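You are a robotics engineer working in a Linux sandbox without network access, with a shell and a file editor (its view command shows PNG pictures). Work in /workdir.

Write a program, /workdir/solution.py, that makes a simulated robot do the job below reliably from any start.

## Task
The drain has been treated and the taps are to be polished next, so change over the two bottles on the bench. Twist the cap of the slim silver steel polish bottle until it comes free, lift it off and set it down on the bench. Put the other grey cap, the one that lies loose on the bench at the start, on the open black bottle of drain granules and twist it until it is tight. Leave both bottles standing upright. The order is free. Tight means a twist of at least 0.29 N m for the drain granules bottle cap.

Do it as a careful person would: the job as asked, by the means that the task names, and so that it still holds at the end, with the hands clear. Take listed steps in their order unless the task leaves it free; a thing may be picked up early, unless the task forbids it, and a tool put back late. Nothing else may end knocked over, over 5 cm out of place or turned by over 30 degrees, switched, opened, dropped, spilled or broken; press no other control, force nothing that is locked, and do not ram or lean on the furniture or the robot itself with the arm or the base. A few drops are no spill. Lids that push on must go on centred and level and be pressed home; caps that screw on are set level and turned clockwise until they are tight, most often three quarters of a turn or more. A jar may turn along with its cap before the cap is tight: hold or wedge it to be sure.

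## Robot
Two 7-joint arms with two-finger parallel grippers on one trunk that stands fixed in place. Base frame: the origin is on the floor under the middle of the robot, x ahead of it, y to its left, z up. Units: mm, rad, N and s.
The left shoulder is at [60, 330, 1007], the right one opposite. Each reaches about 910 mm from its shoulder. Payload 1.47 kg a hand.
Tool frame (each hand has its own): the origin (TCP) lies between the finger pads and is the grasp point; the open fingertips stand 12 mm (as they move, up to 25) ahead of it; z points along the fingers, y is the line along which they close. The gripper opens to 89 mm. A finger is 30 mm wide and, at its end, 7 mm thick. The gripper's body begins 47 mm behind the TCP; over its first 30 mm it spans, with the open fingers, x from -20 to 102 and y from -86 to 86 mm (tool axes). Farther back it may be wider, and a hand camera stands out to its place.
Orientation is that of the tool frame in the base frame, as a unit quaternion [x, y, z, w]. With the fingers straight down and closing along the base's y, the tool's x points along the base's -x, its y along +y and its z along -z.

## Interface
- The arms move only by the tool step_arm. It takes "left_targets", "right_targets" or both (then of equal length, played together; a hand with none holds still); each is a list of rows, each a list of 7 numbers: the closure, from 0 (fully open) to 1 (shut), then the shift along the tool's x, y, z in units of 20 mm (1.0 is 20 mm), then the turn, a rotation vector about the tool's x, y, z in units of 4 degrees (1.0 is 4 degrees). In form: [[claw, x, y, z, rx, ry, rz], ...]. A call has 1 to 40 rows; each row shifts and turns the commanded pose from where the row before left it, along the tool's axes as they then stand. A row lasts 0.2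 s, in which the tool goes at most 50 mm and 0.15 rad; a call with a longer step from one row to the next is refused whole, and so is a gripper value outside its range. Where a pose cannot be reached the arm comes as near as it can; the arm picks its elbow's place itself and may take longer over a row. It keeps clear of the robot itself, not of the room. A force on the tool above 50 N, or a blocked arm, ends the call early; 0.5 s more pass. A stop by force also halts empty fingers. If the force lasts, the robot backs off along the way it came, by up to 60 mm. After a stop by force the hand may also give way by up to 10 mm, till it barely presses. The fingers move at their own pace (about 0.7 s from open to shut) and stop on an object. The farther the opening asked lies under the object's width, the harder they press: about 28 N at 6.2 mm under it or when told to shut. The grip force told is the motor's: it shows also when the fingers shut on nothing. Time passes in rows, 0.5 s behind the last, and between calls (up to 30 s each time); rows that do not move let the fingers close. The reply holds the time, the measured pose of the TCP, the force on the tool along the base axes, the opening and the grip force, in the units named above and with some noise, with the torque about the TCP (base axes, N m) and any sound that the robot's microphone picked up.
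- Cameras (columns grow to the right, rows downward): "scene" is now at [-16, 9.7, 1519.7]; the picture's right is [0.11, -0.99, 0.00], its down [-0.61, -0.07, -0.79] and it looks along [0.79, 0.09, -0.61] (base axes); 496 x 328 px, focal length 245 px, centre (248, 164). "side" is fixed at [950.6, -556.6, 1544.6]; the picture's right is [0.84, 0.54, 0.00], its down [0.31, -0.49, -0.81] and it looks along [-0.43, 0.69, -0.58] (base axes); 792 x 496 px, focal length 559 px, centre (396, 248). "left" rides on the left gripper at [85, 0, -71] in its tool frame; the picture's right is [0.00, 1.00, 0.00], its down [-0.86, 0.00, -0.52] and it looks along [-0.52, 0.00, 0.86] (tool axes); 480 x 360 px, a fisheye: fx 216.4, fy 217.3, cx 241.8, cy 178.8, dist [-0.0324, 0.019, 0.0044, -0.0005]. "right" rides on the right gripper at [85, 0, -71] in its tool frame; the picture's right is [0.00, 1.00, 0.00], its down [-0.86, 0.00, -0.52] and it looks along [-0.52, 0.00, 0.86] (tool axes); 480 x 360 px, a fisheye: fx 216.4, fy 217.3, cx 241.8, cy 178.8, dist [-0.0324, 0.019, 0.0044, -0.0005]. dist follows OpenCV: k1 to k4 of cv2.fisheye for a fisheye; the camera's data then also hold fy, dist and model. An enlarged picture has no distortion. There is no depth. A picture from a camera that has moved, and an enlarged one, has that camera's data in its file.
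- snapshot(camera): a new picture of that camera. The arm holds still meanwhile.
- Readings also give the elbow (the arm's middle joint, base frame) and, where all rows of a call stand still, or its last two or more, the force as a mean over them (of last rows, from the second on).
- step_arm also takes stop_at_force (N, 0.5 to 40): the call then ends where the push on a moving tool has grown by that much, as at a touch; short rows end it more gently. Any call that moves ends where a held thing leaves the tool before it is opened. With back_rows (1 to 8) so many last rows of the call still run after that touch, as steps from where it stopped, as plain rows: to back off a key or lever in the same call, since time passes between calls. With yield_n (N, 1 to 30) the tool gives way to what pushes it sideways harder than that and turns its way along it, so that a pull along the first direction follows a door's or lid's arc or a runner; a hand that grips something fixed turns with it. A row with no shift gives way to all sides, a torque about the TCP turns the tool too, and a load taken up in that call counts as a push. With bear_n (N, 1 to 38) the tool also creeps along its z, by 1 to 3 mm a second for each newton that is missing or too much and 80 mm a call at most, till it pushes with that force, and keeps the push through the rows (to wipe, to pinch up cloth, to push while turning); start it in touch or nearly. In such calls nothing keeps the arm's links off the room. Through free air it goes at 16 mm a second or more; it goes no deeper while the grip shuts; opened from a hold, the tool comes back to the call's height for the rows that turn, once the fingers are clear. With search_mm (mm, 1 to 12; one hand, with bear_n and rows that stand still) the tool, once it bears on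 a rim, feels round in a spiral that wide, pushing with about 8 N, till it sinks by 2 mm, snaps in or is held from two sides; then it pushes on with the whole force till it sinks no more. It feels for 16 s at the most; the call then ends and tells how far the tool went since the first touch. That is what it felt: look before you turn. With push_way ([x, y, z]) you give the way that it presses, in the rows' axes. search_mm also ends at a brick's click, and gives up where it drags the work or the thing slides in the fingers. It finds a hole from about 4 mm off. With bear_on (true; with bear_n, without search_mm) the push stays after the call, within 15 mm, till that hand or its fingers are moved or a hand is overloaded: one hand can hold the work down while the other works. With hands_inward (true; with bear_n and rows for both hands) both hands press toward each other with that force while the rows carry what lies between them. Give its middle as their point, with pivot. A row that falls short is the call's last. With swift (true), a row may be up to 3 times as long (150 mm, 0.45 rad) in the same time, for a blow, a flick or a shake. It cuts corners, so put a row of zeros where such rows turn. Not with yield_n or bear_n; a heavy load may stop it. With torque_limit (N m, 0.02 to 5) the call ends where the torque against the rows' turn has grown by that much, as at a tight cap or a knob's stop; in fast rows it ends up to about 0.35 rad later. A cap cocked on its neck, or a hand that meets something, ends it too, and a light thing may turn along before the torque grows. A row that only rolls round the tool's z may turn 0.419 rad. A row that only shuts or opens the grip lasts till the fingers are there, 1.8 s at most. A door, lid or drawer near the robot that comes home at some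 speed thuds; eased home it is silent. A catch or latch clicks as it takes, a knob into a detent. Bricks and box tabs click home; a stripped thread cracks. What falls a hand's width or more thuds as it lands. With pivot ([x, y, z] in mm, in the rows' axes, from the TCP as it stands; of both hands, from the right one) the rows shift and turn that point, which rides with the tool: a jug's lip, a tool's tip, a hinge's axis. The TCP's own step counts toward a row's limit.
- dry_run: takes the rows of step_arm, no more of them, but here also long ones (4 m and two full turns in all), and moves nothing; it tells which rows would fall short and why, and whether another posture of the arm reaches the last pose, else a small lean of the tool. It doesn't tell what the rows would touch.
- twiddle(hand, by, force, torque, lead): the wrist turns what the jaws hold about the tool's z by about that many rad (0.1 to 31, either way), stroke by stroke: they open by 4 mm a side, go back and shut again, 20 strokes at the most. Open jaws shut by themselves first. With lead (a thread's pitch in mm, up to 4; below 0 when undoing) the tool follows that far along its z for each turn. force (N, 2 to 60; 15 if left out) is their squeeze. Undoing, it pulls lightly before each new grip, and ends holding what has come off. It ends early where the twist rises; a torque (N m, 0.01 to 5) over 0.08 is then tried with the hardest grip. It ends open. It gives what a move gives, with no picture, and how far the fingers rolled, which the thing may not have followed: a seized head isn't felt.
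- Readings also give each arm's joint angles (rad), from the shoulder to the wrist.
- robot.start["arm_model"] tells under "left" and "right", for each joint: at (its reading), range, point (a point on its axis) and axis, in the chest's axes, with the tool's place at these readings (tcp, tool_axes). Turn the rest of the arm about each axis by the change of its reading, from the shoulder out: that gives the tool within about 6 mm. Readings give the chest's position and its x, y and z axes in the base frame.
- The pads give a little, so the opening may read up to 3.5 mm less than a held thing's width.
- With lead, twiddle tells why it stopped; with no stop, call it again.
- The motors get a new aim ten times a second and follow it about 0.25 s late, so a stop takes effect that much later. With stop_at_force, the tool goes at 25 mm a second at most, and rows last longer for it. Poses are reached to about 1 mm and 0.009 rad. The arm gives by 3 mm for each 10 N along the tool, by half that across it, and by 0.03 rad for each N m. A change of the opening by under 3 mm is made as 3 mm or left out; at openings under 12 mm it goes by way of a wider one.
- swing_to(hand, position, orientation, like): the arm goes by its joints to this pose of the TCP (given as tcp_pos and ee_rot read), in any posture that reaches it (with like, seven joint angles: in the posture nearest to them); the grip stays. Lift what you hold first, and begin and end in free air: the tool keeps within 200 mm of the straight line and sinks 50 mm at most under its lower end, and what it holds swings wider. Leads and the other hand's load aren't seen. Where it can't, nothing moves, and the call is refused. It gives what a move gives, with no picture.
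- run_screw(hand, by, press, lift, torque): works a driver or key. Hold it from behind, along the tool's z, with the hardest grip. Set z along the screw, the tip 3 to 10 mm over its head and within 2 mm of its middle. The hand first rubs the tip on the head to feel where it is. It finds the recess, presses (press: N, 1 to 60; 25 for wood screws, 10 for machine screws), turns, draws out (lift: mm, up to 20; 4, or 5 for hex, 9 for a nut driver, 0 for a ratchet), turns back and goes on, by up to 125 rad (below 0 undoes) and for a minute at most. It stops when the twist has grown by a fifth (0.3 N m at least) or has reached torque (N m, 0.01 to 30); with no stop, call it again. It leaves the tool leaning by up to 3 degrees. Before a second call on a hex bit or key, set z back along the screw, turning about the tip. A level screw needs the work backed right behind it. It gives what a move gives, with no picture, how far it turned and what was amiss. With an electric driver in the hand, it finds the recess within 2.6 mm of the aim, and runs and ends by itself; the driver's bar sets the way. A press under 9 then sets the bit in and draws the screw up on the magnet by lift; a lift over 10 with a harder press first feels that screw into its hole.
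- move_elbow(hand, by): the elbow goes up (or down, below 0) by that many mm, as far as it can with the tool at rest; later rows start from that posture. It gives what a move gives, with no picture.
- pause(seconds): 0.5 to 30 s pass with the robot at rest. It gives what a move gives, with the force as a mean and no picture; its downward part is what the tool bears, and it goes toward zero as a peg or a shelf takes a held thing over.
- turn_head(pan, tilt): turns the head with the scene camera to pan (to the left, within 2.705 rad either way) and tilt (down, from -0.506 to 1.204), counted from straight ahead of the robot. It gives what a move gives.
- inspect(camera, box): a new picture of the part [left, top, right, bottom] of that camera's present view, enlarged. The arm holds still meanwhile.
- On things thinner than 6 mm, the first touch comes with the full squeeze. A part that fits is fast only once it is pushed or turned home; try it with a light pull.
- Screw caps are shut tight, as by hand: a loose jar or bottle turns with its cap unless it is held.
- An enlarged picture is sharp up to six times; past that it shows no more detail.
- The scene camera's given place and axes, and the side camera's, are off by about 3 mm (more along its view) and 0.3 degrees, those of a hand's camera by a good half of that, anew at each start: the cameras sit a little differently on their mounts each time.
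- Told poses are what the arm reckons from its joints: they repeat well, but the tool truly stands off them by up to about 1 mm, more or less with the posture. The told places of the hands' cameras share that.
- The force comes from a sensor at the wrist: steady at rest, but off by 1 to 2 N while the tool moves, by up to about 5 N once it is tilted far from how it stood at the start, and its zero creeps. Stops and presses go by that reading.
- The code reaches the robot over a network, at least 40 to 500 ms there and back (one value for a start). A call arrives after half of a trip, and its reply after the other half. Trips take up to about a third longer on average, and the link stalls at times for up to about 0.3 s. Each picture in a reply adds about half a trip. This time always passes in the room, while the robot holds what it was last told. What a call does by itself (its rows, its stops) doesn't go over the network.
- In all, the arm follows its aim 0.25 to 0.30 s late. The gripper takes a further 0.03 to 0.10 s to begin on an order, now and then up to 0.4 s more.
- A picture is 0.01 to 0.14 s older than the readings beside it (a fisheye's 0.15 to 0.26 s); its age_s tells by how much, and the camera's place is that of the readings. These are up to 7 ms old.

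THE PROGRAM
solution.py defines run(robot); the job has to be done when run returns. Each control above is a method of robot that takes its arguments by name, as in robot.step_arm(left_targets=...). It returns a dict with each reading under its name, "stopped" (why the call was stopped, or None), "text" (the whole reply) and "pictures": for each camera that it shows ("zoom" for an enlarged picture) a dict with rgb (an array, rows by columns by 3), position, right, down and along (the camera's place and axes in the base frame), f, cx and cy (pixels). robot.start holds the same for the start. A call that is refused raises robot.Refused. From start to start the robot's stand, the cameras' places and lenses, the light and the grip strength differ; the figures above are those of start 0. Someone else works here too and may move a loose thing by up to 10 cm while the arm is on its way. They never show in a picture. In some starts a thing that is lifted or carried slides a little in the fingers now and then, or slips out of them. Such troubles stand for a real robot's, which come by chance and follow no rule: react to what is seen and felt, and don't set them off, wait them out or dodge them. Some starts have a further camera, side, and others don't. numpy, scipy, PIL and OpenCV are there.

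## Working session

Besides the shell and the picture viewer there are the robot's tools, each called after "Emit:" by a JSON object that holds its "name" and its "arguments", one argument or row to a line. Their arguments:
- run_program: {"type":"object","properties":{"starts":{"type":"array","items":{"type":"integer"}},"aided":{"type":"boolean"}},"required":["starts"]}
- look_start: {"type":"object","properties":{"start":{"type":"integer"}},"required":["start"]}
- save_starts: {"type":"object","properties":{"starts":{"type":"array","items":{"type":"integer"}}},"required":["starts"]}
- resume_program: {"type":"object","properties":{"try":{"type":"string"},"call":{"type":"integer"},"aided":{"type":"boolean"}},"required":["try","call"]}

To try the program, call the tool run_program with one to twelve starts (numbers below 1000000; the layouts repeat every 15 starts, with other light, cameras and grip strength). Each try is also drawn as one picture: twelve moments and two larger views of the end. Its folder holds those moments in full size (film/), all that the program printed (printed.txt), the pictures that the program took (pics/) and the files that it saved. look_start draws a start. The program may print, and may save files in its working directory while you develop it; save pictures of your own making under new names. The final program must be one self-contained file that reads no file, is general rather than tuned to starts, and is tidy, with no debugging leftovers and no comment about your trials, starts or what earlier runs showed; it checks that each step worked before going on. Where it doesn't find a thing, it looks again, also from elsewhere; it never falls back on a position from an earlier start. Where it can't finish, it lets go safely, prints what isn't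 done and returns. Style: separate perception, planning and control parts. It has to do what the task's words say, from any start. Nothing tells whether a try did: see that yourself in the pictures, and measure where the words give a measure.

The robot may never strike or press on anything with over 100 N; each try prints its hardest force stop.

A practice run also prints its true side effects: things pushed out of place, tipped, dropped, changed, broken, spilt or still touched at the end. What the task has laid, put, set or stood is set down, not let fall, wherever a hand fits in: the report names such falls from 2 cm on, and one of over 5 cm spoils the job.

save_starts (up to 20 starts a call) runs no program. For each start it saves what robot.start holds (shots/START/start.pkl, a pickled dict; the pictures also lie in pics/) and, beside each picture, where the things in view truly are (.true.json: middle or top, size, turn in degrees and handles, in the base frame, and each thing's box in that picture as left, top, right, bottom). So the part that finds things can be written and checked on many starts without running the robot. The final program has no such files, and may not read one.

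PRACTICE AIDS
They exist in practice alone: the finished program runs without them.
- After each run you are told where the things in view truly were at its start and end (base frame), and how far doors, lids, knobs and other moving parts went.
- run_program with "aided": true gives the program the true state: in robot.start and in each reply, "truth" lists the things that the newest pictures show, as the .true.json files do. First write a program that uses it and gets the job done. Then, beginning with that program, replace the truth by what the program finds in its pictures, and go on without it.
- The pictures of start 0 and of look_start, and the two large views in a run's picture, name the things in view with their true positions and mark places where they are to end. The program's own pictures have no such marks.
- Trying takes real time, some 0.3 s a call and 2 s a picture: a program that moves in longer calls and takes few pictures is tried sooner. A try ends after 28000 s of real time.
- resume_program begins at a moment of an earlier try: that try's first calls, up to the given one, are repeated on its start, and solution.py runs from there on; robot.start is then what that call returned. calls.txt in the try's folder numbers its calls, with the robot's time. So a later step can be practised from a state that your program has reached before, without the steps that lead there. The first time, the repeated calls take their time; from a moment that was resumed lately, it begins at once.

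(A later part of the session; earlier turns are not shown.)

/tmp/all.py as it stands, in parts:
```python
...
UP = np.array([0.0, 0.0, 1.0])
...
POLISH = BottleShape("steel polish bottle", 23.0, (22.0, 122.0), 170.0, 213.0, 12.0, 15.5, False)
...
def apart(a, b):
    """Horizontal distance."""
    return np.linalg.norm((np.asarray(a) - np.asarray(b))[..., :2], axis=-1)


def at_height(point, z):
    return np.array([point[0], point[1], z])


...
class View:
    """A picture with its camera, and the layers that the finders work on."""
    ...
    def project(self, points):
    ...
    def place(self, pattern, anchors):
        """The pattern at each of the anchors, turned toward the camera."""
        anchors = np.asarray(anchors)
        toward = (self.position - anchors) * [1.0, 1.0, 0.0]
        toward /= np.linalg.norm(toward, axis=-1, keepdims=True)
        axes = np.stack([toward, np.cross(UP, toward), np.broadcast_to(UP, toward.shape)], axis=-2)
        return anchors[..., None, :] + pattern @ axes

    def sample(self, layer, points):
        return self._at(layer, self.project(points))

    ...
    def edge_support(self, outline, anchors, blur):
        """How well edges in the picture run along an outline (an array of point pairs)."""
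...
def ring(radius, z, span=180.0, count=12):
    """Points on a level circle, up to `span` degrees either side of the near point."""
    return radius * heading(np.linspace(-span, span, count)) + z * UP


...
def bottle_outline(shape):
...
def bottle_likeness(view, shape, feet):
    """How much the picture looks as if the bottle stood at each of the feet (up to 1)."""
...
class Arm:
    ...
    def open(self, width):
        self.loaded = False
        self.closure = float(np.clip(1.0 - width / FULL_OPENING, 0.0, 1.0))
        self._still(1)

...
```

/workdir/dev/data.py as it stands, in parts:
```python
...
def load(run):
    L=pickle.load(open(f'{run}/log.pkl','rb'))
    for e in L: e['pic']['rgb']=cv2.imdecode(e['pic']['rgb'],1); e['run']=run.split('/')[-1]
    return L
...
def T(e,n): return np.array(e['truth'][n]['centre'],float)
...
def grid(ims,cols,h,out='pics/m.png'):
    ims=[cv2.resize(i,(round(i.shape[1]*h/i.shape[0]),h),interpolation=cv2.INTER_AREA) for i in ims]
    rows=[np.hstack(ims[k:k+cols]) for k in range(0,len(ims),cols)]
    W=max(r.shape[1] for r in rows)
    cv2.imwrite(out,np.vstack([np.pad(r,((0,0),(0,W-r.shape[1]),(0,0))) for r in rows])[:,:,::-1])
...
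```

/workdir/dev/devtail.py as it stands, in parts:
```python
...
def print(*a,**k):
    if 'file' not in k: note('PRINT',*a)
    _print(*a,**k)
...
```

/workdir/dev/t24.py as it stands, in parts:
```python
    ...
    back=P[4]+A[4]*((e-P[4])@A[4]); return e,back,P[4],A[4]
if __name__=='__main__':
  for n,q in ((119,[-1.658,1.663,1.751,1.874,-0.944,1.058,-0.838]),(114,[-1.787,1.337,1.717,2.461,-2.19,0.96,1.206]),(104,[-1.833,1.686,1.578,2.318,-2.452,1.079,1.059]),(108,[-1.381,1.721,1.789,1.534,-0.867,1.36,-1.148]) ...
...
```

```bash
cd /workdir; cat dev/parts/p5_job.py
```

```text
# =============================================================================
# The job
# =============================================================================

HOLDER = Hand("left", shoulder=np.array([60.0, 330.0, 1007.0]), camera_up=False,
              work_point=np.array([0.0, 0.0, 1.0]),
              ready=stance([480.0, 340.0, 1200.0], -40.0, HOLD_PITCH),
              posture=np.array([-2.5, 1.0, 2.43, 2.49, 0.35, 0.55, 2.1]), elbow_height=1200.0)
TURNER = Hand("right", shoulder=np.array([60.0, -330.0, 1007.0]), camera_up=True,
              work_point=np.array([-9.9, 0.0, 17.9]),
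              ready=stance([620.0, -380.0, 1120.0], 30.0, 40.0),
              posture=np.array([-1.73, 1.06, 1.96, 2.03, -0.84, 0.78, -0.13]), elbow_height=1045.0)
# The left hand, rolled over to mirror the right one, can take a cap off the bench too.
FETCHER = replace(TURNER, name="left", shoulder=HOLDER.shoulder,
                  ready=stance([600.0, 400.0, 1160.0], -30.0, 40.0))
LOOKOUTS = [stance([580.0, -60.0, 1200.0], 15.0, 45.0), stance([720.0, -230.0, 1200.0], 50.0, 45.0),
            stance([640.0, 110.0, 1200.0], 30.0, 45.0), TURNER.ready]
WORK_AREA = np.array([700.0, 0.0, 860.0])    # the middle of what both hands reach

SETBACKS, SLIPS = 6, 15  # how many of each a step may meet before it is given up
TIP_DROP = 6.3           # how far the open fingertips reach below the work point
TOUCH = 4.0              # N
SNUG, TIGHT_ENOUGH, TIGHT = 0.15, 0.38, 0.5      # N m
FEWEST_DEGREES = 160.0   # a cap that stops sooner is cocked
MOST_DEGREES = 720.0


@dataclass
class Neck:
    """The top of a held bottle, as the right hand's camera has measured it."""
    shape: BottleShape
    top: np.ndarray          # the height is in the camera's terms
    capped: bool
    camera_error: complex    # ahead + 1j * to the left of the hand
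    low: float               # the azimuths between which the hand can turn the cap
    high: float


class Job:
    """The steps of the job. Each can be begun again from a fresh look at the bench."""

    def __init__(self, robot):
        self.link = Link(robot)
        self.eyes = Eyes(self.link)
        self.holder = Arm(self.link, HOLDER)
        self.turner = Arm(self.link, TURNER)
        self.feet = {}           # where the bottles stand
        self.homes = {}          # where they stood when first taken
        self.bench = None
        self.held = None         # the bottle in the left hand
        self.screwed = 0.0       # degrees that the drain cap has been turned on
        self.cap_set_down = True     # false from lifting a cap until the hand has put it down

    # ---- The steps ----------------------------------------------------------

    def close_drain(self):
        cap = self.upright_cap(DRAIN)
        if cap and not self.in_the_open(cap.centre, room=110.0):
            self.pick_cap(self.turner, DRAIN, cap)
            cap = self.set_down_cap(self.turner, suits=self.in_the_open)
        neck = self.take_bottle(DRAIN)
        if not neck.capped:
            cap = cap and self.approach_cap(DRAIN, cap)
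            if not cap or cap.lie != "upright":
                raise Trouble("the loose cap is not at hand")
            self.pick_cap(self.turner, DRAIN, cap)
            self.seat_cap(neck)
        self.tighten_cap(neck)
        self.put_back_bottle()

    def open_polish(self):
        neck = self.take_bottle(POLISH)
        if neck.capped:
            self.unscrew_cap(neck)
            self.set_down_cap(self.turner)
        self.put_back_bottle()

    def check_polish_cap(self):
        """See that the cap lies on the bench, and set it down properly if it has fallen."""
        cap = self.upright_cap(POLISH)
        if cap and not self.cap_set_down:
            self.pick_cap(self.turner, POLISH, cap)
            cap = self.approach_cap(POLISH, self.set_down_cap(self.turner))
        if not cap or cap.lie != "upright":
            raise Trouble("the cap is not seen lying closed end up within reach")

    def tidy_up(self):
        """Bring back a bottle that has been left away from its place."""
        for shape, home in self.homes.items():
            if apart(self.feet[shape], home) > 35.0:
                self.hold_bottle(shape)
                self.put_back_bottle()

    def attempt(self, step):
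        """Do a step, beginning again after a setback. Returns what kept it undone, or None."""
        troubles = []
        while True:
            try:
                self.withdraw()
                self.survey()
                step()
                return None
            except Trouble as trouble:
                print(f"Setback: {trouble}.")
                troubles.append(trouble)
            slips = sum(isinstance(trouble, Slip) for trouble in troubles)
            if slips >= SLIPS or len(troubles) - slips >= SETBACKS:
                return troubles[-1]

    # ---- Getting about ------------------------------------------------------

    def feet_but(self, shape):
        return {other: foot for other, foot in self.feet.items() if other is not shape}

    def in_the_open(self, place, room=135.0):
        """Whether a place is well to the right of the bottles, and so of the left hand."""
        return all(foot[1] - place[1] >= room for foot in self.feet.values())

    def obstacles(self, arm, but=None):
        other = self.holder if arm is self.turner else self.turner
        return Obstacles(self.feet_but(but), other.balls())

    def go(self, arm, goal, *onward):
        floor = self.bench.height if self.bench else 0.0
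        route = plan_route(arm.hand, arm.stance, goal, arm.opening, self.obstacles(arm), floor)
        arm.move(*route, *onward)

    def withdraw(self):
        """Let go of everything safely and bring both hands to their ready stances."""
        for arm in (self.turner, self.holder):
            if arm.hand is not HOLDER:
                if arm.loaded:
                    self.set_down_cap(arm)
                self.let_go_of_cap(arm)
        self.let_go_of_bottle()
        for arm, hand in ((self.turner, TURNER), (self.holder, HOLDER)):
            try:
                if self.bench:
                    self.go(arm, arm.hand.ready)
            except Trouble:
                if self.obstacles(arm).gap(*arm.balls()) < 120.0:
                    raise
            arm.take_posture(hand)

    # ---- Looking ------------------------------------------------------------

    def views(self):
        """Wide views of the bench, from one place after another."""
        yield "right", self.eyes.wide("right")
        yield "scene", self.eyes.wide("scene")
        for lookout in LOOKOUTS:
            if self.obstacles(self.turner).room(TURNER, lookout, self.turner.opening) > MARGIN:
                self.go(self.turner, lookout)
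                yield "right", self.eyes.wide("right")

    def survey(self):
        """Find both bottles, and map the bench."""
        self.link.call("turn_head", pan=0.0, tilt=0.64)
        scene = self.eyes.wide("scene")
        first = self.eyes.enlarged("scene", scene, WORK_AREA + 80.0 * UP, 380.0)
        feet = {}
        for view in chain([first], (view for _, view in self.views())):
            for shape in (DRAIN, POLISH):
                if shape not in feet:
                    self.look_for_bottle(view, shape, feet)
            if len(feet) == 2:
                break
        else:
            missing = DRAIN if DRAIN not in feet else POLISH
            raise Trouble(f"the {missing.name} is not seen standing on the bench")
        self.feet = feet
        self.bench = Bench(scene, feet[DRAIN][2], feet)

    def look_for_bottle(self, view, shape, feet):
        known = [foot[2] for foot in feet.values()] + ([self.bench.height] if self.bench else [])
        heights = known[:1] or WORK_AREA[2] + np.arange(-90.0, 91.0, 30.0)
        places = grid(at_height(WORK_AREA, 0.0), 420.0, 7.0, heights)
        places = places[abs(places[:, 0] - WORK_AREA[0]) < 240.0]
        for foot in feet.values():
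            places = places[apart(places, foot) > 45.0]
        foot = find_bottle(view, shape, places)
        if foot is not None:
            feet[shape] = view.slide(foot, known[0]) if known else foot

    def find_cap(self, shape, ruled_out):
        """A loose cap anywhere on the bench but at the places ruled out, or None."""
        def possible(view, places):
            clear = [apart(places, other) > 30.0 for other in ruled_out]
            clear += [~view.hides(foot, bottle.radius + 6.0, bottle.top, places)
                      for bottle, foot in self.feet.items()]
            return np.all(clear, axis=0)

        places = grid(at_height(WORK_AREA, self.bench.height + CAP_HEIGHT / 2), 700.0, 4.0)
        places = places[(self.bench.inside(places) > 0.0) & (places[:, 0] < WORK_AREA[0] + 280.0)]
        for camera, view in self.views():
            for place in cap_candidates(view, shape.cap_radius, places[possible(view, places)]):
                close = self.eyes.enlarged(camera, view, place, 45.0)
                cap = recognise_cap(close, shape.cap_radius, self.bench.height)
                if cap and apart(cap.centre, place) < 45.0 and possible(view, cap.centre):
                    return cap
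        return None

    def set_bench_height(self, height):
        self.bench.height = height
        self.feet = {shape: at_height(foot, height) for shape, foot in self.feet.items()}

    # ---- The left hand and the bottles --------------------------------------

    def hold_bottle(self, shape):
        arm, foot = self.holder, self.feet[shape]
        azimuth = plan_hold(HOLDER, foot, self.obstacles(arm, but=shape))
        arm.open(HOLD_OPENING)
        self.go(arm, hold_stance(foot, azimuth, HOLD_STANDOFF))
        seen = find_bottle(self.eyes.wide("left"), shape, grid(foot, 24.0, 3.0, range(-12, 13, 4)))
        if seen is None or apart(seen, foot) > 35.0:
            raise Trouble(f"the {shape.name} is no longer where it was seen")
        if not self.homes:
            self.set_bench_height(seen[2])
        foot = self.feet[shape] = at_height(seen, self.bench.height)
        self.homes.setdefault(shape, foot)
        self.held = shape
        arm.move(hold_stance(foot, azimuth, HOLD_STANDOFF), hold_stance(foot, azimuth), step=12.0)
        arm.take(2 * shape.radius)

    def carry_bottle(self, place):
        """Carry the held bottle just clear of the bench, and let it find its feet again."""
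        arm, shape = self.holder, self.held
        start = arm.stance
        goal = shifted(start, (place - self.feet[shape]) * [1.0, 1.0, 0.0])
        try:
            arm.move(shifted(start, 4.0 * UP), shifted(goal, 4.0 * UP), step=8.0)
            arm.feel(-9.0 * UP, TOUCH, step=1.0)
        finally:
            self.feet[shape] = at_height(arm.stance, self.bench.height)
        arm.open(HOLD_OPENING)
        arm.move(goal)
        arm.take(2 * shape.radius)

    def take_bottle(self, shape):
        """Hold a bottle where the right hand can work on it, and measure its top."""
        self.hold_bottle(shape)
        place, stroke = plan_work_place(HOLDER, TURNER, shape, self.feet[shape],
                                        self.holder.stance[3], self.feet_but(shape), self.bench)
        note("work place", place, stroke)
        if apart(place, self.feet[shape]) > 1.0:
            self.carry_bottle(place)
        return self.measure_neck(shape, *stroke)

    def put_back_bottle(self):
        self.let_go_of_cap(self.turner)
        if apart(self.feet[self.held], self.homes[self.held]) > 15.0:
            self.go(self.turner, TURNER.ready)
            self.carry_bottle(self.homes[self.held])
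        self.let_go_of_bottle()

    def let_go_of_bottle(self):
        if self.held:
            self.held = None
            self.holder.open(HOLD_OPENING)
            back = -HOLD_STANDOFF * heading(self.holder.stance[3])
            self.holder.move(shifted(self.holder.stance, back), step=15.0)

    # ---- A cap on the bench -------------------------------------------------

    def pick_azimuth(self, arm, shape, cap):
        azimuth = plan_pick(arm.hand, cap, shape.cap_radius, self.obstacles(arm))
        if azimuth is None:
            raise Trouble(f"the {arm.hand.name} hand cannot get at the cap")
        return azimuth

    def look_at_cap(self, arm, shape, cap):
        """Go over a cap and look at it closely. Returns it as seen there, or None."""
        azimuth = self.pick_azimuth(arm, shape, cap)
        arm.open(2 * shape.cap_radius + CAP_PLAY)
        self.go(arm, stance(cap.centre + 55.0 * UP - 45.0 * heading(azimuth), azimuth, CAP_PITCH))
        view = self.eyes.close_up(arm.hand.name, cap.centre, 42.0)
        return recognise_cap(view, shape.cap_radius, self.bench.height)

    def approach_cap(self, shape, cap=None):
        """Bring the right hand over the loose cap, wherever it has got to. Returns it, or None."""
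        ruled_out = []
        for _ in range(10):
            cap = cap or self.find_cap(shape, ruled_out)
            if not cap:
                break
            if self.held or self.can_pick(TURNER, self.turner, shape, cap):
                seen = self.look_at_cap(self.turner, shape, cap)
                if seen and seen.lie == cap.lie and apart(seen.centre, cap.centre) < 12.0:
                    return seen
            else:
                self.withdraw()
                fetchable = self.can_pick(FETCHER, self.holder, shape, cap)
                seen = (self.fetch_cap if fetchable else self.clear_way_to_cap)(shape, cap)
                self.withdraw()
            if not seen:
                ruled_out.append(cap.centre)
            cap = seen
        return None

    def can_pick(self, hand, arm, shape, cap, least_room=2.0):
        return plan_pick(hand, cap, shape.cap_radius, self.obstacles(arm), least_room) is not None

    def fetch_cap(self, shape, cap):
        """Bring a cap within the right hand's reach with the left one. Returns it, or None."""
        def suits(place):
            return plan_pick(TURNER, Cap(place), shape.cap_radius, Obstacles(self.feet), 25.0)

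        arm = self.holder
        arm.take_posture(FETCHER)
        cap = self.look_at_cap(arm, shape, cap)
        if not cap:
            return None
        self.pick_cap(arm, shape, cap)
        return self.set_down_cap(arm, np.mean(list(self.feet.values()), axis=0),
                                 lambda place: suits(place) is not None)

    def clear_way_to_cap(self, shape, cap):
        """Move aside a bottle behind which a cap has come to lie. Returns the cap, or None."""
        bottle = min(self.feet, key=lambda bottle: apart(self.feet[bottle], cap.centre))
        foot, others = self.feet[bottle], self.feet_but(bottle)
        azimuth = plan_hold(HOLDER, foot, self.obstacles(self.holder, but=bottle))
        place = plan_clearing(HOLDER, (TURNER, FETCHER), bottle, foot, azimuth, others, self.bench,
                              cap, shape.cap_radius)
        note("clearing", place)
        if place is None:
            return None
        self.hold_bottle(bottle)
        self.carry_bottle(place)
        return cap

    def pick_cap(self, arm, shape, cap):
        """Feel for the bench beside a cap, grip the cap just above it, and lift."""
        azimuth = self.pick_azimuth(arm, shape, cap)
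        on_side = cap.lie == "side"
        point = cap.centre - 6.5 * on_side * heading(azimuth)
        above = stance(at_height(point, self.bench.height + 48.0), azimuth, CAP_PITCH)
        arm.move(above, shifted(above, -18.0 * UP), step=15.0)
        touched = arm.feel(-34.0 * UP, TOUCH)
        height = arm.true_stance[2] - TIP_DROP
        note("bench", height, self.bench.height)
        if not touched or abs(height - self.bench.height) > 9.0:
            raise Trouble("the fingers did not come down on the bench beside the cap")
        self.set_bench_height(height)
        arm.move(stance(at_height(point, height + CAP_HEIGHT / 2), azimuth, CAP_PITCH))
        self.cap_set_down = False
        arm.take(2 * shape.cap_radius, tolerance=18.0 if on_side else 4.0)
        arm.move(shifted(arm.stance, LIFT * UP), step=12.0)

    def lower_cap(self, arm):
        """Put the held cap straight down on the bench."""
        if not arm.feel(-38.0 * UP, TOUCH):
            raise Trouble("the cap did not meet the bench")
        self.cap_set_down = True
        self.let_go_of_cap(arm)

    def set_down_cap(self, arm, near=None, suits=lambda place: True):
        """Carry the held cap to a bare place, off the way that a bottle must go back."""
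        ways = np.vstack([np.linspace(foot, self.homes.get(shape, foot), 8)
                          for shape, foot in self.feet.items()])
        goal = plan_set_down(arm.hand, arm.stance[:3] if near is None else near, DRAIN.cap_radius,
                             self.obstacles(arm), self.bench,
                             lambda place: apart(ways, place).min() >= 75.0 and suits(place))
        note("set down", goal)
        self.go(arm, shifted(goal, LIFT * UP))
        self.lower_cap(arm)
        return Cap(goal[:3])

    def tumble_cap(self, shape, cap):
        """Turn a cap over by a quarter, or lay it so that the next grip can."""
        arm = self.turner
        place, azimuth = plan_tumble(TURNER, cap.centre, shape.cap_radius, self.obstacles(arm),
                                     self.bench, self.in_the_open)
        self.pick_cap(arm, shape, cap)
        square = skew(cap, arm.stance[3]) < 3.0
        by_ends = arm.opening < CAP_HEIGHT + 5.0
        above = place + 20.0 * UP
        self.go(arm, stance(above, azimuth - 90.0 * by_ends, CAP_PITCH))
        if square and not by_ends:
            arm.move(stance(above, azimuth, TUMBLED_PITCH), turn=6.0)
        self.lower_cap(arm)
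        return Cap(place)

    def upright_cap(self, shape):
        """Find the loose cap and see to it that it lies closed end up. Returns it, or None."""
        cap = self.approach_cap(shape)
        for _ in range(8):
            if not cap or cap.lie == "upright":
                return cap
            cap = self.approach_cap(shape, self.tumble_cap(shape, cap))
        raise Trouble("the cap could not be turned closed end up")

    def let_go_of_cap(self, arm):
        """Open a hand and lift it clear of where it has been working."""
        if arm.closure == 1.0:
            arm.open(2 * DRAIN.cap_radius + CAP_PLAY)
        if self.bench and arm.stance[2] < self.bench.height + 45.0:
            above = at_height(arm.stance, self.bench.height + 65.0)
            arm.move(stance(above, *arm.stance[3:]), stance(above, arm.stance[3], CAP_PITCH))
        self.rise_from_neck()

    # ---- The right hand and a cap on a bottle -------------------------------

    def rise_from_neck(self):
        for shape, foot in self.feet.items():
            rise = foot[2] + shape.top + HOVER - self.turner.stance[2]
            if apart(foot, self.turner.stance[:3]) < 30.0 and rise > 3.0:
                self.turner.move(shifted(self.turner.stance, rise * UP), step=8.0)

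    def measure_neck(self, shape, low, high):
        """Look down on the held bottle from both ends of the stroke.

        The camera's own error turns with the hand, so two views tell it apart from
        the bottle's place."""
        arm = self.turner
        arm.open(2 * shape.cap_radius + CAP_PLAY)
        rim = self.feet[shape] + shape.top * UP
        tops, turns = [], []
        for azimuth in (low, high) if shape is DRAIN else (high, low):
            self.go(arm, stance(rim + HOVER * UP, azimuth, CAP_PITCH))
            view = self.eyes.close_up("right", rim, 38.0)
            capped = wears_cap(view, rim)
            top = find_top(view, shape, capped, rim + capped * CAP_TIGHT * UP)
            if top is None:
                raise Trouble(f"the top of the {shape.name} was not made out")
            rim = at_height(top, rim[2])
            tops.append(top)
            turns.append(np.exp(1j * np.radians(azimuth)))
        first, second = (complex(*top[:2]) for top in tops)
        error = (second - first) / (turns[1] - turns[0])
        axis = first - error * turns[0]
        note("axis", np.round(axis, 1), "camera error", np.round(error, 1))
        if abs(error) > 8.0:
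            raise Trouble(f"the top of the {shape.name} did not keep still")
        top = np.array([axis.real, axis.imag, np.mean(tops, axis=0)[2]])
        self.feet[shape] = at_height(top, self.bench.height)
        return Neck(shape, top, capped, error, low, high)

    def seat_cap(self, neck):
        """Centre the held cap over the neck by sight, and let it down on to the thread."""
        arm = self.turner
        rim = at_height(neck.top, self.bench.height + neck.shape.top)
        lift = plan_lift(TURNER, rim, neck.high, arm.opening, self.obstacles(arm), self.bench)
        note("lift", lift)
        self.go(arm, *lift, stance(rim + (CAP_HEIGHT / 2 + 9.0) * UP, neck.high, CAP_PITCH))
        expected = arm.stance[:3] + CAP_HEIGHT / 2 * UP
        top = find_top(self.eyes.close_up("right", expected, 28.0), neck.shape, True, expected)
        if top is None or apart(top, expected) > 11.0:
            raise Trouble("the cap has shifted in the fingers")
        error = neck.camera_error * np.exp(1j * np.radians(neck.high))
        offset = neck.top - top + [error.real, error.imag, 0.0]
        seated = arm.true_stance[2] + offset[2] + CAP_SEATED
        arm.move(shifted(arm.stance, offset * [1.0, 1.0, 0.0]))
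        arm.feel((seated - 5.0 - arm.stance[2]) * UP, 3.0)
        note("seat", offset, "short by", arm.true_stance[2] - seated)
        if arm.true_stance[2] - seated > 4.0:
            arm.search_down(6.0, 4.0)
            note("searched, short by", arm.true_stance[2] - seated)
        if abs(arm.true_stance[2] - seated) > 4.0:
            raise Trouble("the cap did not go down over the neck")
        arm.loaded = False
        self.screwed = 0.0

    def regrip_cap(self, neck, azimuth, top):
        """Take a new grip on a cap whose top is `top` above the rim. Returns the idle twist."""
        arm, shape = self.turner, neck.shape
        height = self.bench.height + shape.top + top - CAP_HEIGHT / 2
        arm.open(2 * shape.cap_radius + CAP_PLAY)
        arm.move(stance(at_height(neck.top, height), azimuth, CAP_PITCH), step=8.0, turn=6.0)
        idle = self.twist(neck)
        arm.take(2 * shape.cap_radius, lifting=False)
        return idle

    def twist(self, neck):
        """The clockwise twist on a cap, as both wrists feel it, in N m."""
        self.link.settle()
        self.holder.check_load()
        return (self.turner.torque_about(neck.top) - self.holder.torque_about(neck.top)) / 2

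    def tighten_cap(self, neck):
        """Turn the cap clockwise, stroke by stroke, and finish in small steps by the twist."""
        arm = self.turner

        def regrip():
            top = max(CAP_SEATED - THREAD_LEAD * self.screwed / 360.0, CAP_TIGHT)
            return self.regrip_cap(neck, neck.high, top)

        idle = self.twist(neck) if arm.closure == 1.0 else regrip()
        twists, snug = [0.0], False
        while max(twists) < TIGHT and sum(twist >= TIGHT_ENOUGH for twist in twists) < 8:
            if self.screwed > MOST_DEGREES or len(twists) > 80:
                break
            if arm.stance[3] < neck.low + 2.0:
                idle = regrip()
            before = arm.true_stance[3]
            if snug:
                stopped = arm.follow(orbit(arm.stance, neck.top, -2.5))
            else:
                path = orbit(arm.stance, neck.top, neck.low - arm.stance[3])
                stopped = arm.follow(path, torque_limit=0.2)
            twists.append(self.twist(neck) - idle)
            self.screwed += before - arm.true_stance[3]
            snug = bool(stopped) or twists[-1] > SNUG
            note("turned", self.screwed, "twist", twists[-1], arm.reading("wrist_force"))
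        if max(twists) < TIGHT_ENOUGH or self.screwed < FEWEST_DEGREES:
            self.unscrew_cap(neck, first_pull=0.0)
            raise Trouble("the cap did not run down its thread to a tight stop")

    def unscrew_cap(self, neck, first_pull=160.0):
        """Turn the cap anticlockwise until a light pull lifts it off."""
        arm = self.turner
        turned = 0.0
        while turned < MOST_DEGREES:
            top = min(CAP_TIGHT + THREAD_LEAD * turned / 360.0, CAP_SEATED)
            self.regrip_cap(neck, neck.low, top)
            arm.follow(orbit(arm.stance, neck.top, neck.high - neck.low))
            turned += arm.true_stance[3] - neck.low
            note("undone", turned, arm.reading("wrist_force"))
            if turned >= first_pull:
                arm.loaded, self.cap_set_down = True, False
                if not arm.feel(16.0 * UP, TOUCH):
                    self.rise_from_neck()
                    return
                arm.loaded = False
        raise Trouble(f"the cap of the {neck.shape.name} does not come free")


def run(robot):
    job = Job(robot)
    steps = {"capping the drain granules bottle": job.close_drain,
             "uncapping the steel polish bottle": job.open_polish,
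             "setting its cap down on the bench": job.check_polish_cap,
             "leaving both bottles upright in their places": job.tidy_up}
    undone = {what: job.attempt(step) for what, step in steps.items()}
    try:
        job.withdraw()
    except Trouble as trouble:
        undone["taking the hands clear"] = trouble
    for what, trouble in undone.items():
        print(f"Not done: {what}: {trouble}." if trouble else f"Done: {what}.")
```

```bash
cd /workdir; cat dev/t27.py; cat dev/lib.py; cat dev/devtail.py; cat dev/n.sh; cat runs/027_start11/notes.txt | cut -c1-220 | head -120
```

```text
exec(open('dev/lib.py').read())
np.set_printoptions(precision=2,suppress=True,linewidth=200)
import glob
src=open('dev/parts/p2_see.py').read(); i=src.index('def bottle_likeness'); j=src.index('def find_bottle')
exec(src[i:j].replace('def bottle_likeness','def cues_of').replace('return np.prod(0.1 + 0.9 * np.array(cues), axis=0)','return np.array(cues)'))
ims=[]
for r in sorted(glob.glob('runs/027*')+glob.glob('runs/024*')+glob.glob('runs/026*')):
    L=load(r); X=[e for e in L if any('drain' in n and n.endswith('bottle') for n in e['truth'])][0]['truth']; X=[t for n,t in X.items() if n.endswith('bottle')][0]['centre'][0]
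    es=[e for e in L if e['tag'].startswith('survey') and (e['tag'].endswith('insp') or (r.endswith('11') and e['n']<24))]
    for e in (es if r.endswith('11') else es[:1])[:8]:
        v=View(e['pic']); foot,s=fit_outline(v,bottle_outline(POLISH),np.array([X,200,860.]),(2.,1.),1.5)
        print(r[5:],e['n'],e['cam'],foot.round(),cues_of(v,POLISH,foot),round(float(bottle_likeness(v,POLISH,foot)),2))
        if r.endswith('11') and e['n'] in(7,9,14,20): ims+=[draw(v,v.place(bottle_outline(POLISH)[:,0],foot)),lay(v)]
__import__('data').grid(ims,4,330)
import sys; sys.path.insert(0,'dev')
from data import *
def note(*a): pass
for _f in ('p1_base','p2_see','p3_plan'): exec(compile(open(f'dev/parts/{_f}.py').read(),_f,'exec'))
def draw(v,pts,im=None,c=(255,0,0),k=1):
    im=cv2.resize(v.rgb.astype(np.uint8),None,fx=k,fy=k,interpolation=cv2.INTER_CUBIC) if im is None else im
    for u,w in v.project(pts).reshape(-1,2)*k-.5:
        if abs(u)<5000 and abs(w)<5000: cv2.circle(im,(int(u*16),int(w*16)),14,c,-1,cv2.LINE_AA,4)
    return im
def lay(v): return np.uint8(np.dstack([v.wood*200,v.grey*200,np.clip(-v.light-.6,0,.6)/.6*255]))


import pickle,sys
np.set_printoptions(precision=1,suppress=True,linewidth=200)
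_LOG=open('notes.txt','w'); _S=[None]; _J=open('joints.txt','w')
def note(*a):
    f=lambda x:('%.2f'%x) if isinstance(x,(float,np.floating)) else str(x)
    print('[%s]'%(_S[0].n if _S[0] else ''),*[f(x) for x in a],file=_LOG,flush=True)
class Spy:
    def __init__(s,robot):
        s.r=robot; s.start=robot.start; s.Refused=robot.Refused; s.log=[]; s.n=0; s.truth={}; s.last=robot.start; s.see(robot.start); _S[0]=s
    def see(s,rep):
        s.fresh={t['name']:t for t in rep.get('truth',[]) if 'bottle' in t['name']}
        for n,t in s.fresh.items():
            o=s.truth.get(n)
            if _S[0] and (o is None or np.linalg.norm(np.subtract(o['centre'],t['centre']))>8 or abs(o['tilt']-t['tilt'])>3) and 'inspect' in s.name+'inspect': note('      TRUTH',n[:5],n[-3:],t['centre'],t['tilt'])
        s.truth.update(s.fresh)
    def __getattr__(s,name):
        f=getattr(s.r,name)
        def g(**k):
            s.name=name; rep=f(**k); s.n+=1; s.see(rep)
            if 'left_tcp_pos' in rep: s.last=rep
            if name=='swing_to' or (name=='step_arm' and len(k.get('right_targets',k.get('left_targets')))>8): _J.write('[%d] %s %s %s | %s %s\n'%(s.n,name,rep['right_tcp_pos'],rep['right_joint angles'],rep['left_tcp_pos'],rep['left_joint angles'])); _J.flush()
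            if rep.get('stopped') and 'as much as was asked' not in rep['stopped']: note('   STOP',name,rep['stopped'][:100])
            for l in rep['text'].split('\n'):
                if any(w in l for w in('sound','short','thud','click','crack','heard')): note('   TEXT',l[:170])
            for c,p in rep.get('pictures',{}).items():
                q=dict(p); q['rgb']=cv2.imencode('.png',p['rgb'])[1]
                fr=sys._getframe(1); tag=''
                while fr and len(tag)<60:
                    if fr.f_code.co_name not in('call','wide','enlarged','close_up','views','<genexpr>'): tag=fr.f_code.co_name; break
                    fr=fr.f_back
                s.log.append(dict(tag=tag+'_'+name[:4],n=s.n,cam=k.get('camera'),pic=q,truth=dict(s.truth),fresh=list(s.fresh),read={a:b for a,b in s.last.items() if a.startswith(('left_','right_'))}))
            return rep
        return g
_run=run; _print=print
def print(*a,**k):
    if 'file' not in k: note('PRINT',*a)
    _print(*a,**k)
def run(robot):
    S=Spy(robot)
    try: _run(S)
    finally: pickle.dump(S.log,open('log.pkl','wb'))
#!/bin/bash
# short notes of runs
for r in "$@"; do echo "== $r"; grep -E "PRINT|lift|clearing|seat|searched|STOP|TEXT|set down|work place|TRUTH" /workdir/runs/$r/notes.txt | grep -v "torque grew" | sed -e 's/stopped in //; s/; the commanded.*//; s/      TRUTH/ T/; s/np.float64//g; s/array//g; s/\.0//g' | cut -c1-130; done
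[1]       TRUTH drain cap [720.0, -170.0, 869.0] 0
[7] bottle drain [737.6 -24.3 864.5] 0.95
[7] bottle steel [714.3 189.7 880.2] 0.68
[9] bottle steel [1029.3 -364.5  680. ] 0.54
[11] bottle steel [1491.9 -518.6  433.7] 0.51
[11] route right 1 200.00 25.00
[14] bottle steel [769.4 242.9 851.9] 0.55
[14] route right 1 200.00 25.00
[17] bottle steel [ 939.3 -307.4  792.6] 0.51
[17] route right 1 156.69 25.00
[20] bottle steel [743.1 202.  897.9] 0.55
[20] route right 1 163.63 25.00
[23] bottle steel [1027.1 -363.3  688. ] 0.56
[23] PRINT Setback: the steel polish bottle is not seen standing on the bench.
[30] bottle drain [737.  -24.5 865.1] 0.94
[30] bottle steel [723.7 191.9 873.1] 0.81
[33] standing [ 718.4 -175.5  882.3] 0.72
[34] route right 1 107.63 25.00
[38] standing [ 718.1 -171.   879.8] 0.68
[39] route left 1 56.02 25.00
[42] bottle drain [742.2 -19.4 862.5] 1.00
[44] work place [742.2 -19.4 862.5] (np.float64(-2.0), np.float64(54.0))
[45] route right 5 14.00 13.00
[49] wears -2.61
[49] top False [ 740.8  -19.1 1106.8] [-1.3  0.3 -3.8] 0.86
[49] route right 1 14.00 13.00
[53] wears -2.88
[53] top False [ 740.8  -19.2 1108.1] [ 0.  -0.1 -2.5] 0.98
[53] axis (741-19.1j) camera error (-0.1+0.1j)
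[54] route right 5 14.00 13.00
[58] standing [ 718.  -171.1  880. ] 0.68
[60] bench 861.04 862.55
[63]       TRUTH drain cap [720.0, -171.0, 894.0] 0
[63] lift [array([722.8, -86.7, 895. ,  74. ,  35. ]), array([ 722.8,  -86.7, 1149. ,   74. ,   35. ]), array([ 741. ,  -19.1, 1149. ,   54. ,   35. ])]
[63] route right 1 21.00 20.00
[64]       TRUTH drain cap [742.0, -17.0, 1126.0] 0
[67] top True [ 741.6  -18.  1135.4] [ 0.6  1.1 -0.6] 0.66
[69]       TRUTH drain cap [742.0, -19.0, 1106.0] 0
[69] seat [ -0.7  -1.2 -28. ] short by 1.38
[72] turned 56.00 twist 0.04 [-1.6  2.  -0.6]
[78] turned 111.45 twist 0.08 [0.3 1.1 0. ]
[84] turned 167.01 twist 0.03 [-0.5  1.3 -0.2]
[90] turned 222.76 twist -0.02 [ 1.   0.4 -0.1]
[95]    STOP step_arm stopped in row 11 (right hand): the torque grew by the amount asked; the commanded pose is now the m
[96] turned 250.41 twist -0.20 [-0.3  0.1 -0.7]
[98] turned 251.99 twist 0.26 [ 0.   0.2 -0.4]
[100] turned 254.73 twist 0.31 [ 0.  -0.2 -0.1]
[102] turned 257.06 twist 0.39 [ 0.3 -0.4  0.1]
[104] turned 259.55 twist 0.37 [-1.1  0.4 -0.3]
[106] turned 261.94 twist 0.47 [-0.5 -0.1 -0.1]
[108] turned 264.47 twist 0.48 [-0.6  0.  -0.4]
[110] turned 266.58 twist 0.55 [-0.2  0.2 -0.6]
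[114] route right 5 14.00 13.00
[117] route left 1 49.34 25.00
[124] bottle drain [747.8 -23.6 858.1] 0.95
[124] bottle steel [714.3 189.7 880.1] 0.64
[126] bottle steel [ 961.4 -363.4  789. ] 0.61
[128] bottle steel [1513.7 -525.9  421.9] 0.48
[128] route right 1 150.35 25.00
[131] bottle steel [768.2 241.9 853.9] 0.56
[131] route right 1 136.84 25.00
[134] bottle steel [ 920.4 -271.3  833.1] 0.70
[134] PRINT Setback: the bottle cannot be reached.
[134] route right 1 187.63 25.00
[137] route left 1 200.00 25.00
[143] bottle drain [740.5 -23.7 863.9] 0.94
[143] bottle steel [714.4 189.7 880.1] 0.71
[144] route left 1 73.00 25.00
[147] bottle steel [740.4 202.2 862.3] 0.93
[149] work place [720.4 162.2 861. ] (np.float64(10.0), np.float64(66.0))
[150]       TRUTH steel tle [719.0, 161.0, 970.0] 0
[150]       TRUTH steel cap [719.0, 161.0, 1071.0] 0
[155] route right 5 14.00 13.00
[159] wears -0.02
[159] top True [ 719.4  159.6 1082.8] [-1.  -2.7  5.7] 0.96
[159] route right 1 14.00 13.00
[163] wears 0.16
[163] top True [ 718.7  160.5 1082.6] [-0.8  1.   5.6] 0.70
[163] axis (719.9+160.7j) camera error (-1.3+0j)
[168] undone 55.97 [-0.7  0.4  0.1]
[173] undone 111.91 [-0.1 -0.2 -0.4]
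[178] undone 167.65 [-1.2  0.3 -0.5]
[184] undone 223.17 [0.1 1.6 2.2]
[190] undone 278.92 [-0.4  0.3  0.7]
[191]       TRUTH steel cap [721.0, 160.0, 1087.0] 1
[192]       TRUTH steel cap [720.0, 160.0, 1115.0] 1
[192] set down [674.9  85.7 870.   49.1  35. ]
[192] route right 5 14.00 13.00
[193]       TRUTH steel cap [676.0, 85.0, 896.0] 1
[194]       TRUTH steel cap [676.0, 84.0, 870.0] 1
[196] route right 5 28.18 25.00
[198]       TRUTH steel tle [742.0, 202.0, 972.0] 0
[204] route right 1 200.00 25.00
[207] route left 1 78.77 25.00
[213] bottle drain [743.8 -23.4 861.6] 0.96
[213] bottle steel [727.7 194.1 872. ] 0.82
[216] standing [674.4  59.  893.8] 0.71
[217] route right 1 47.63 25.00
[221] standing [673.9  81.1 884.8] 0.70
[221] route right 1 47.66 25.00
[224] route left 1 200.00 25.00
[230] bottle drain [743.5 -23.6 861.9] 0.95
[230] bottle steel [723.8 193.  874.8] 0.75
[230] route right 1 200.00 25.00
[233] route left 1 200.00 25.00
[235] PRINT Done: capping the drain granules bottle.
[235] PRINT Done: uncapping the steel polish bottle.
[235] PRINT Done: setting its cap down on the bench.
[235] PRINT Done: leaving both bottles upright in their places.
```

```bash
cd /workdir; cat dev/data.py; ls runs | tr '\n' ' '; ls shots | tr '\n' ' '; cat > dev/t28.py <<'E'
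exec(open('dev/lib.py').read())
import glob
ims=[]
for r in sorted(glob.glob('runs/027*')):
    L=load(r); X=[e for e in L if any('drain' in n and n.endswith('bottle') for n in e['truth'])][0]['truth']; X=[t for n,t in X.items() if n.endswith('bottle')][0]['centre'][0]
    e=[e for e in L if e['tag'].startswith('survey') and e['tag'].endswith('insp')][0]
    v=View(e['pic']); print(r,v.size)
    u,w=v.project(np.array([X,200,970.])).astype(int)
    ims.append(cv2.resize(v.rgb[max(w-110,0):w+110,max(u-80,0):u+80].astype(np.uint8),None,fx=2,fy=2,interpolation=cv2.INTER_CUBIC))
__import__('data').grid(ims,5,300)
E
python dev/t28.py
```

```text
import pickle,cv2,glob,numpy as np
np.set_printoptions(precision=2,suppress=True,linewidth=200)
def load(run):
    L=pickle.load(open(f'{run}/log.pkl','rb'))
    for e in L: e['pic']['rgb']=cv2.imdecode(e['pic']['rgb'],1); e['run']=run.split('/')[-1]
    return L
def entries(tag,pat='runs/01[56]_*'):
    for r in sorted(glob.glob(pat)):
        try: L=load(r)
        except FileNotFoundError: continue
        for e in L:
            if tag in e['tag']: yield e
def T(e,n): return np.array(e['truth'][n]['centre'],float)
def proj(p,X):
    q=np.asarray(X,float)-p['position']; x,y,z=q@p['right'],q@p['down'],q@p['along']
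    if p.get('model')=='fisheye':
        r=np.hypot(x,y); t=np.arctan2(r,z); k=p['dist']; td=t*(1+k[0]*t**2+k[1]*t**4+k[2]*t**6+k[3]*t**8)
        return np.stack([p['cx']+p['f']*td*x/r,p['cy']+p['fy']*td*y/r],-1)
    return np.stack([p['cx']+p['f']*x/z,p['cy']+p.get('fy',p['f'])*y/z],-1)
def grid(ims,cols,h,out='pics/m.png'):
    ims=[cv2.resize(i,(round(i.shape[1]*h/i.shape[0]),h),interpolation=cv2.INTER_AREA) for i in ims]
    rows=[np.hstack(ims[k:k+cols]) for k in range(0,len(ims),cols)]
    W=max(r.shape[1] for r in rows)
    cv2.imwrite(out,np.vstack([np.pad(r,((0,0),(0,W-r.shape[1]),(0,0))) for r in rows])[:,:,::-1])
D,P,C,PC='drain granules bottle','steel polish bottle','drain granules bottle cap','steel polish bottle cap'
002_start0 003_start0 004_start0 005_start0 006_start0 007_start0 007_start1 007_start2 008_start2 009_start2 010_start2 011_start2 012_start2 013_start3 014_start2 015_start2 016_start10 016_start3 016_start4 016_start5 016_start6 016_start7 016_start8 016_start9 017_start2 018_start2 019_start2 020_start0 020_start1 020_start3 021_start0 021_start3 022_start3 023_start3 024_start0 024_start1 024_start3 024_start7 024_start9 025_start9 026_start2 026_start4 026_start6 027_start11 027_start12 027_start13 027_start14 027_start15 027_start16 027_start17 027_start18 027_start19 027_start20 0 1 10 11 12 13 14 15 16 17 18 19 2 3 4 5 6 7 8 9 runs/027_start11 [496 328]
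runs/027_start12 [496 328]
runs/027_start13 [496 328]
runs/027_start14 [496 328]
runs/027_start15 [496 328]
runs/027_start16 [496 328]
runs/027_start17 [496 328]
runs/027_start18 [496 328]
runs/027_start19 [496 328]
runs/027_start20 [496 328]
```

View /workdir/pics/m.png

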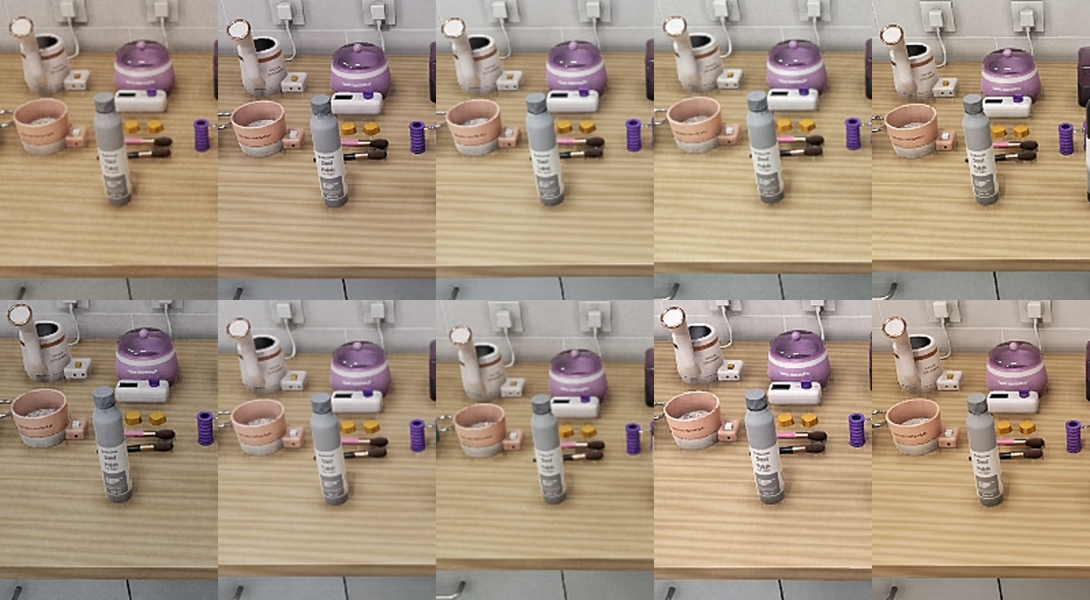

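```bash
cd /workdir; cat > dev/t29.py <<'E'
exec(open('dev/lib.py').read())
import glob
from multiprocessing import Pool
WORK=np.array([700.,0,860.])
def cues(view, shape, feet):
    def mean(layer, *patterns):
        return view.sample(layer, view.place(np.vstack(patterns), feet)).mean(axis=-1)
    def band(low, high):
        return [ring(shape.radius, z, 52.0, 4) for z in np.linspace(low, high, 5)]
    low, high = shape.label
    upper, foot = band(high + 8.0, shape.shoulder), band(6.0, low - 4.0)
    white = mean(view.light, *band(high - 45.0, high - 8.0))
    return np.array([mean(view.grey, *band(low + 8.0, high - 8.0)), white,
        white-mean(view.light,*upper), white-mean(view.light,*foot), white-mean(view.light,*band(low+8,low+35)),
        mean(view.grey,*upper), mean(view.wood,*foot),
        mean(view.wood, ring(shape.radius + 14.0, 0.0, 100.0)),
        mean(view.wood, *[np.array([[0,s*(shape.radius+9),z] for z in (10,25,40,55)]) for s in (-1,1)]),
        view.edge_support(bottle_outline(shape), feet, 1.5), view.edge_support(bottle_outline(shape), feet, 1.0)])
def work(r):
    out=[]
    try: L=load(r)
    except Exception: return out
    k={}
    for e in L:
        if not e['tag'].startswith(('survey','find_cap','hold_bottle')) or P not in e['truth']: continue
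        if e['tag'].startswith('find_cap') and e['tag'].endswith('insp'): continue
        key=(e['tag'][:4],e['cam'],e['tag'][-4:],tuple(np.round(np.array(e['pic']['position'])/30)))
        if key in k: continue
        k[key]=1
        v=View(e['pic']); t=T(e,P); t[2]=862
        px=v.project(np.array([t,t+200*UP]))
        if (px<0).any() or (px>v.size).any(): continue
        pl=grid(at_height(WORK,862),420,7.); pl=pl[abs(pl[:,0]-700)<240]; pl=pl[apart(pl,T(e,D))>45] if D in e['truth'] else pl
        near=grid(t,12,2.)
        ln=bottle_likeness(v,POLISH,near); a=near[ln.argmax()]
        far=pl[apart(pl,t)>40]; lf=bottle_likeness(v,POLISH,far); b=far[lf.argmax()]
        b=grid(b,8,2.); lf=bottle_likeness(v,POLISH,b); b=b[lf.argmax()]
        out.append((r[5:],e['n'],e['cam'],e['tag'][-4:],a-t,ln.max(),cues(v,POLISH,a),b,lf.max(),cues(v,POLISH,b)))
    return out
if __name__=='__main__':
    rs=sorted(glob.glob('runs/027*')+glob.glob('runs/024*')+glob.glob('runs/026*'))
    with Pool(4) as p: R=sum(p.map(work,rs),[])
    pickle.dump(R,open('/tmp/R.pkl','wb'))
    for cam in (('scene','insp'),('scene','snap'),('right','snap'),('left','snap')):
        S=[x for x in R if x[2:4]==cam]; print(cam,len(S))
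        print(' true',np.percentile([x[5] for x in S],[0,10,50,100]),'false',np.percentile([x[8] for x in S],[0,50,90,100]))
        for q in (0,10,50,100): print('  T',q,np.percentile([x[6] for x in S],q,axis=0))
        for x in sorted(S,key=lambda x:-x[8])[:5]: print('  F',x[0],x[1],x[7],round(x[8],2),x[9])
E
nproc; time python dev/t29.py
```

```text
2
('scene', 'insp') 18
 true [0.78 0.79 0.82 0.92] false [0.59 0.62 0.67 0.68]
  T 0 [0.98 0.13 0.23 0.58 0.25 0.95 0.27 1.   1.   0.38 0.39]
  T 10 [0.98 0.14 0.24 0.59 0.26 0.97 0.35 1.   1.   0.39 0.41]
  T 50 [0.99 0.16 0.25 0.62 0.27 0.99 0.42 1.   1.   0.41 0.43]
  T 100 [1.   0.18 0.28 0.68 0.3  1.   0.48 1.   1.   0.46 0.47]
  F 027_start19 7 [751. 217. 862.] 0.68 [ 1.   -0.07  0.01  0.06 -0.23  0.91  0.    0.67  0.88  0.34  0.33]
  F 026_start6 7 [840. 205. 862.] 0.68 [ 1.   -0.02  0.02  0.06 -0.21  0.89  0.    0.65  0.97  0.34  0.34]
  F 026_start4 7 [748. 222. 862.] 0.67 [ 1.   -0.08 -0.01  0.03 -0.25  0.9   0.    0.67  0.9   0.34  0.32]
  F 024_start1 7 [748. 215. 862.] 0.66 [ 1.   -0.07  0.01  0.01 -0.22  0.87  0.    0.67  1.    0.33  0.29]
  F 024_start9 7 [769. 226. 862.] 0.64 [ 1.   -0.06  0.07 -0.22 -0.22  0.84  0.    0.65  1.    0.32  0.31]
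('scene', 'snap') 22
 true [0.41 0.5  0.57 0.73] false [0.48 0.57 0.63 0.66]
  T 0 [0.95 0.09 0.23 0.38 0.24 0.88 0.41 1.   1.   0.18 0.22]
  T 10 [0.95 0.1  0.23 0.41 0.25 0.94 0.42 1.   1.   0.24 0.27]
  T 50 [0.97 0.15 0.25 0.48 0.28 0.96 0.46 1.   1.   0.27 0.32]
  T 100 [1.   0.2  0.28 0.54 0.32 0.99 0.52 1.   1.   0.35 0.39]
  F 024_start9 89 [ 742. -402.  862.] 0.66 [ 1.    0.38 -0.03  0.28  0.06  1.    0.    0.78  0.11  0.31  0.27]
  F 027_start13 6 [ 905. -298.  862.] 0.63 [ 0.96 -0.34 -0.13  0.08  0.22  0.43  0.22  0.72  0.    0.32  0.3 ]
  F 024_start9 6 [ 849. -294.  862.] 0.63 [ 0.97 -0.31 -0.11  0.17  0.26  0.51  0.3   0.75  0.    0.31  0.29]
  F 026_start6 6 [ 940. -273.  862.] 0.62 [ 1.   -0.3  -0.18  0.18  0.02  0.59  0.23  0.83  0.17  0.29  0.25]
  F 026_start6 85 [ 938. -273.  862.] 0.62 [ 1.   -0.3  -0.17  0.16  0.02  0.59  0.27  0.83  0.19  0.29  0.24]
('right', 'snap') 29
 true [0.03 0.22 0.54 0.84] false [0.33 0.58 0.68 0.72]
  T 0 [ 0.53 -1.18 -0.22 -0.91 -1.06  0.16  0.15  0.46  0.37  0.15  0.14]
  T 10 [ 0.65 -0.56 -0.19 -0.2  -0.23  0.85  0.19  0.6   0.39  0.2   0.2 ]
  T 50 [ 0.84 -0.04  0.26  0.51  0.24  0.99  0.42  0.7   0.83  0.3   0.27]
  T 100 [0.95 0.04 0.35 1.65 0.84 1.   0.73 1.   1.   0.51 0.46]
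  F 027_start19 131 [683. 304. 862.] 0.72 [ 0.98 -0.44 -0.21 -0.27  0.11  0.76  0.1   0.7   0.74  0.41  0.35]
  F 027_start20 9 [ 905. -360.  862.] 0.71 [ 1.   -0.31  0.27  0.03  0.1   0.88  0.04  0.81  0.5   0.34  0.28]
  F 027_start19 124 [717. 265. 862.] 0.69 [ 0.99 -0.26 -0.04 -0.25  0.15  0.81  0.05  0.61  0.76  0.38  0.32]
  F 024_start9 96 [718. 265. 862.] 0.68 [ 0.97 -0.24 -0.1  -0.2   0.2   0.78  0.06  0.56  0.64  0.41  0.35]
  F 027_start11 9 [ 908. -362.  862.] 0.68 [ 0.98 -0.33  0.26  0.08  0.15  0.9   0.    0.76  0.5   0.34  0.29]
('left', 'snap') 20
 true [0.08 0.79 0.98 1.  ] false [0.42 0.51 0.58 0.69]
  T 0 [0.99 0.09 0.09 0.43 0.1  0.22 0.01 0.58 0.12 0.34 0.31]
  T 10 [0.99 0.1  0.1  0.47 0.13 0.91 0.14 0.98 0.32 0.39 0.36]
  T 50 [1.   0.17 0.12 0.56 0.17 1.   0.28 1.   0.48 0.51 0.44]
  T 100 [1.   0.23 1.67 1.06 0.33 1.   0.58 1.   0.51 0.58 0.53]
  F 027_start20 108 [814. 126. 862.] 0.69 [ 1.    0.18 -0.08  0.31  0.24  1.    0.12  0.67  0.25  0.34  0.31]
  F 027_start11 147 [819. 126. 862.] 0.67 [ 1.    0.12 -0.06  0.29  0.24  1.    0.06  0.62  0.14  0.36  0.32]
  F 026_start2 116 [791. -72. 862.] 0.57 [ 1.    0.1  -0.09  0.34  0.2   1.    0.04  0.69  0.    0.27  0.25]
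  F 026_start4 221 [729. 155. 862.] 0.56 [1.   0.25 0.1  0.31 0.27 1.   0.04 0.72 0.18 0.26 0.22]
  F 027_start18 105 [ 910. -273.  862.] 0.56 [ 1.    0.03 -0.29  0.34  0.16  1.    0.    0.7   0.    0.25  0.22]
real	0m18.643s
user	0m30.688s
sys	0m1.752s
```

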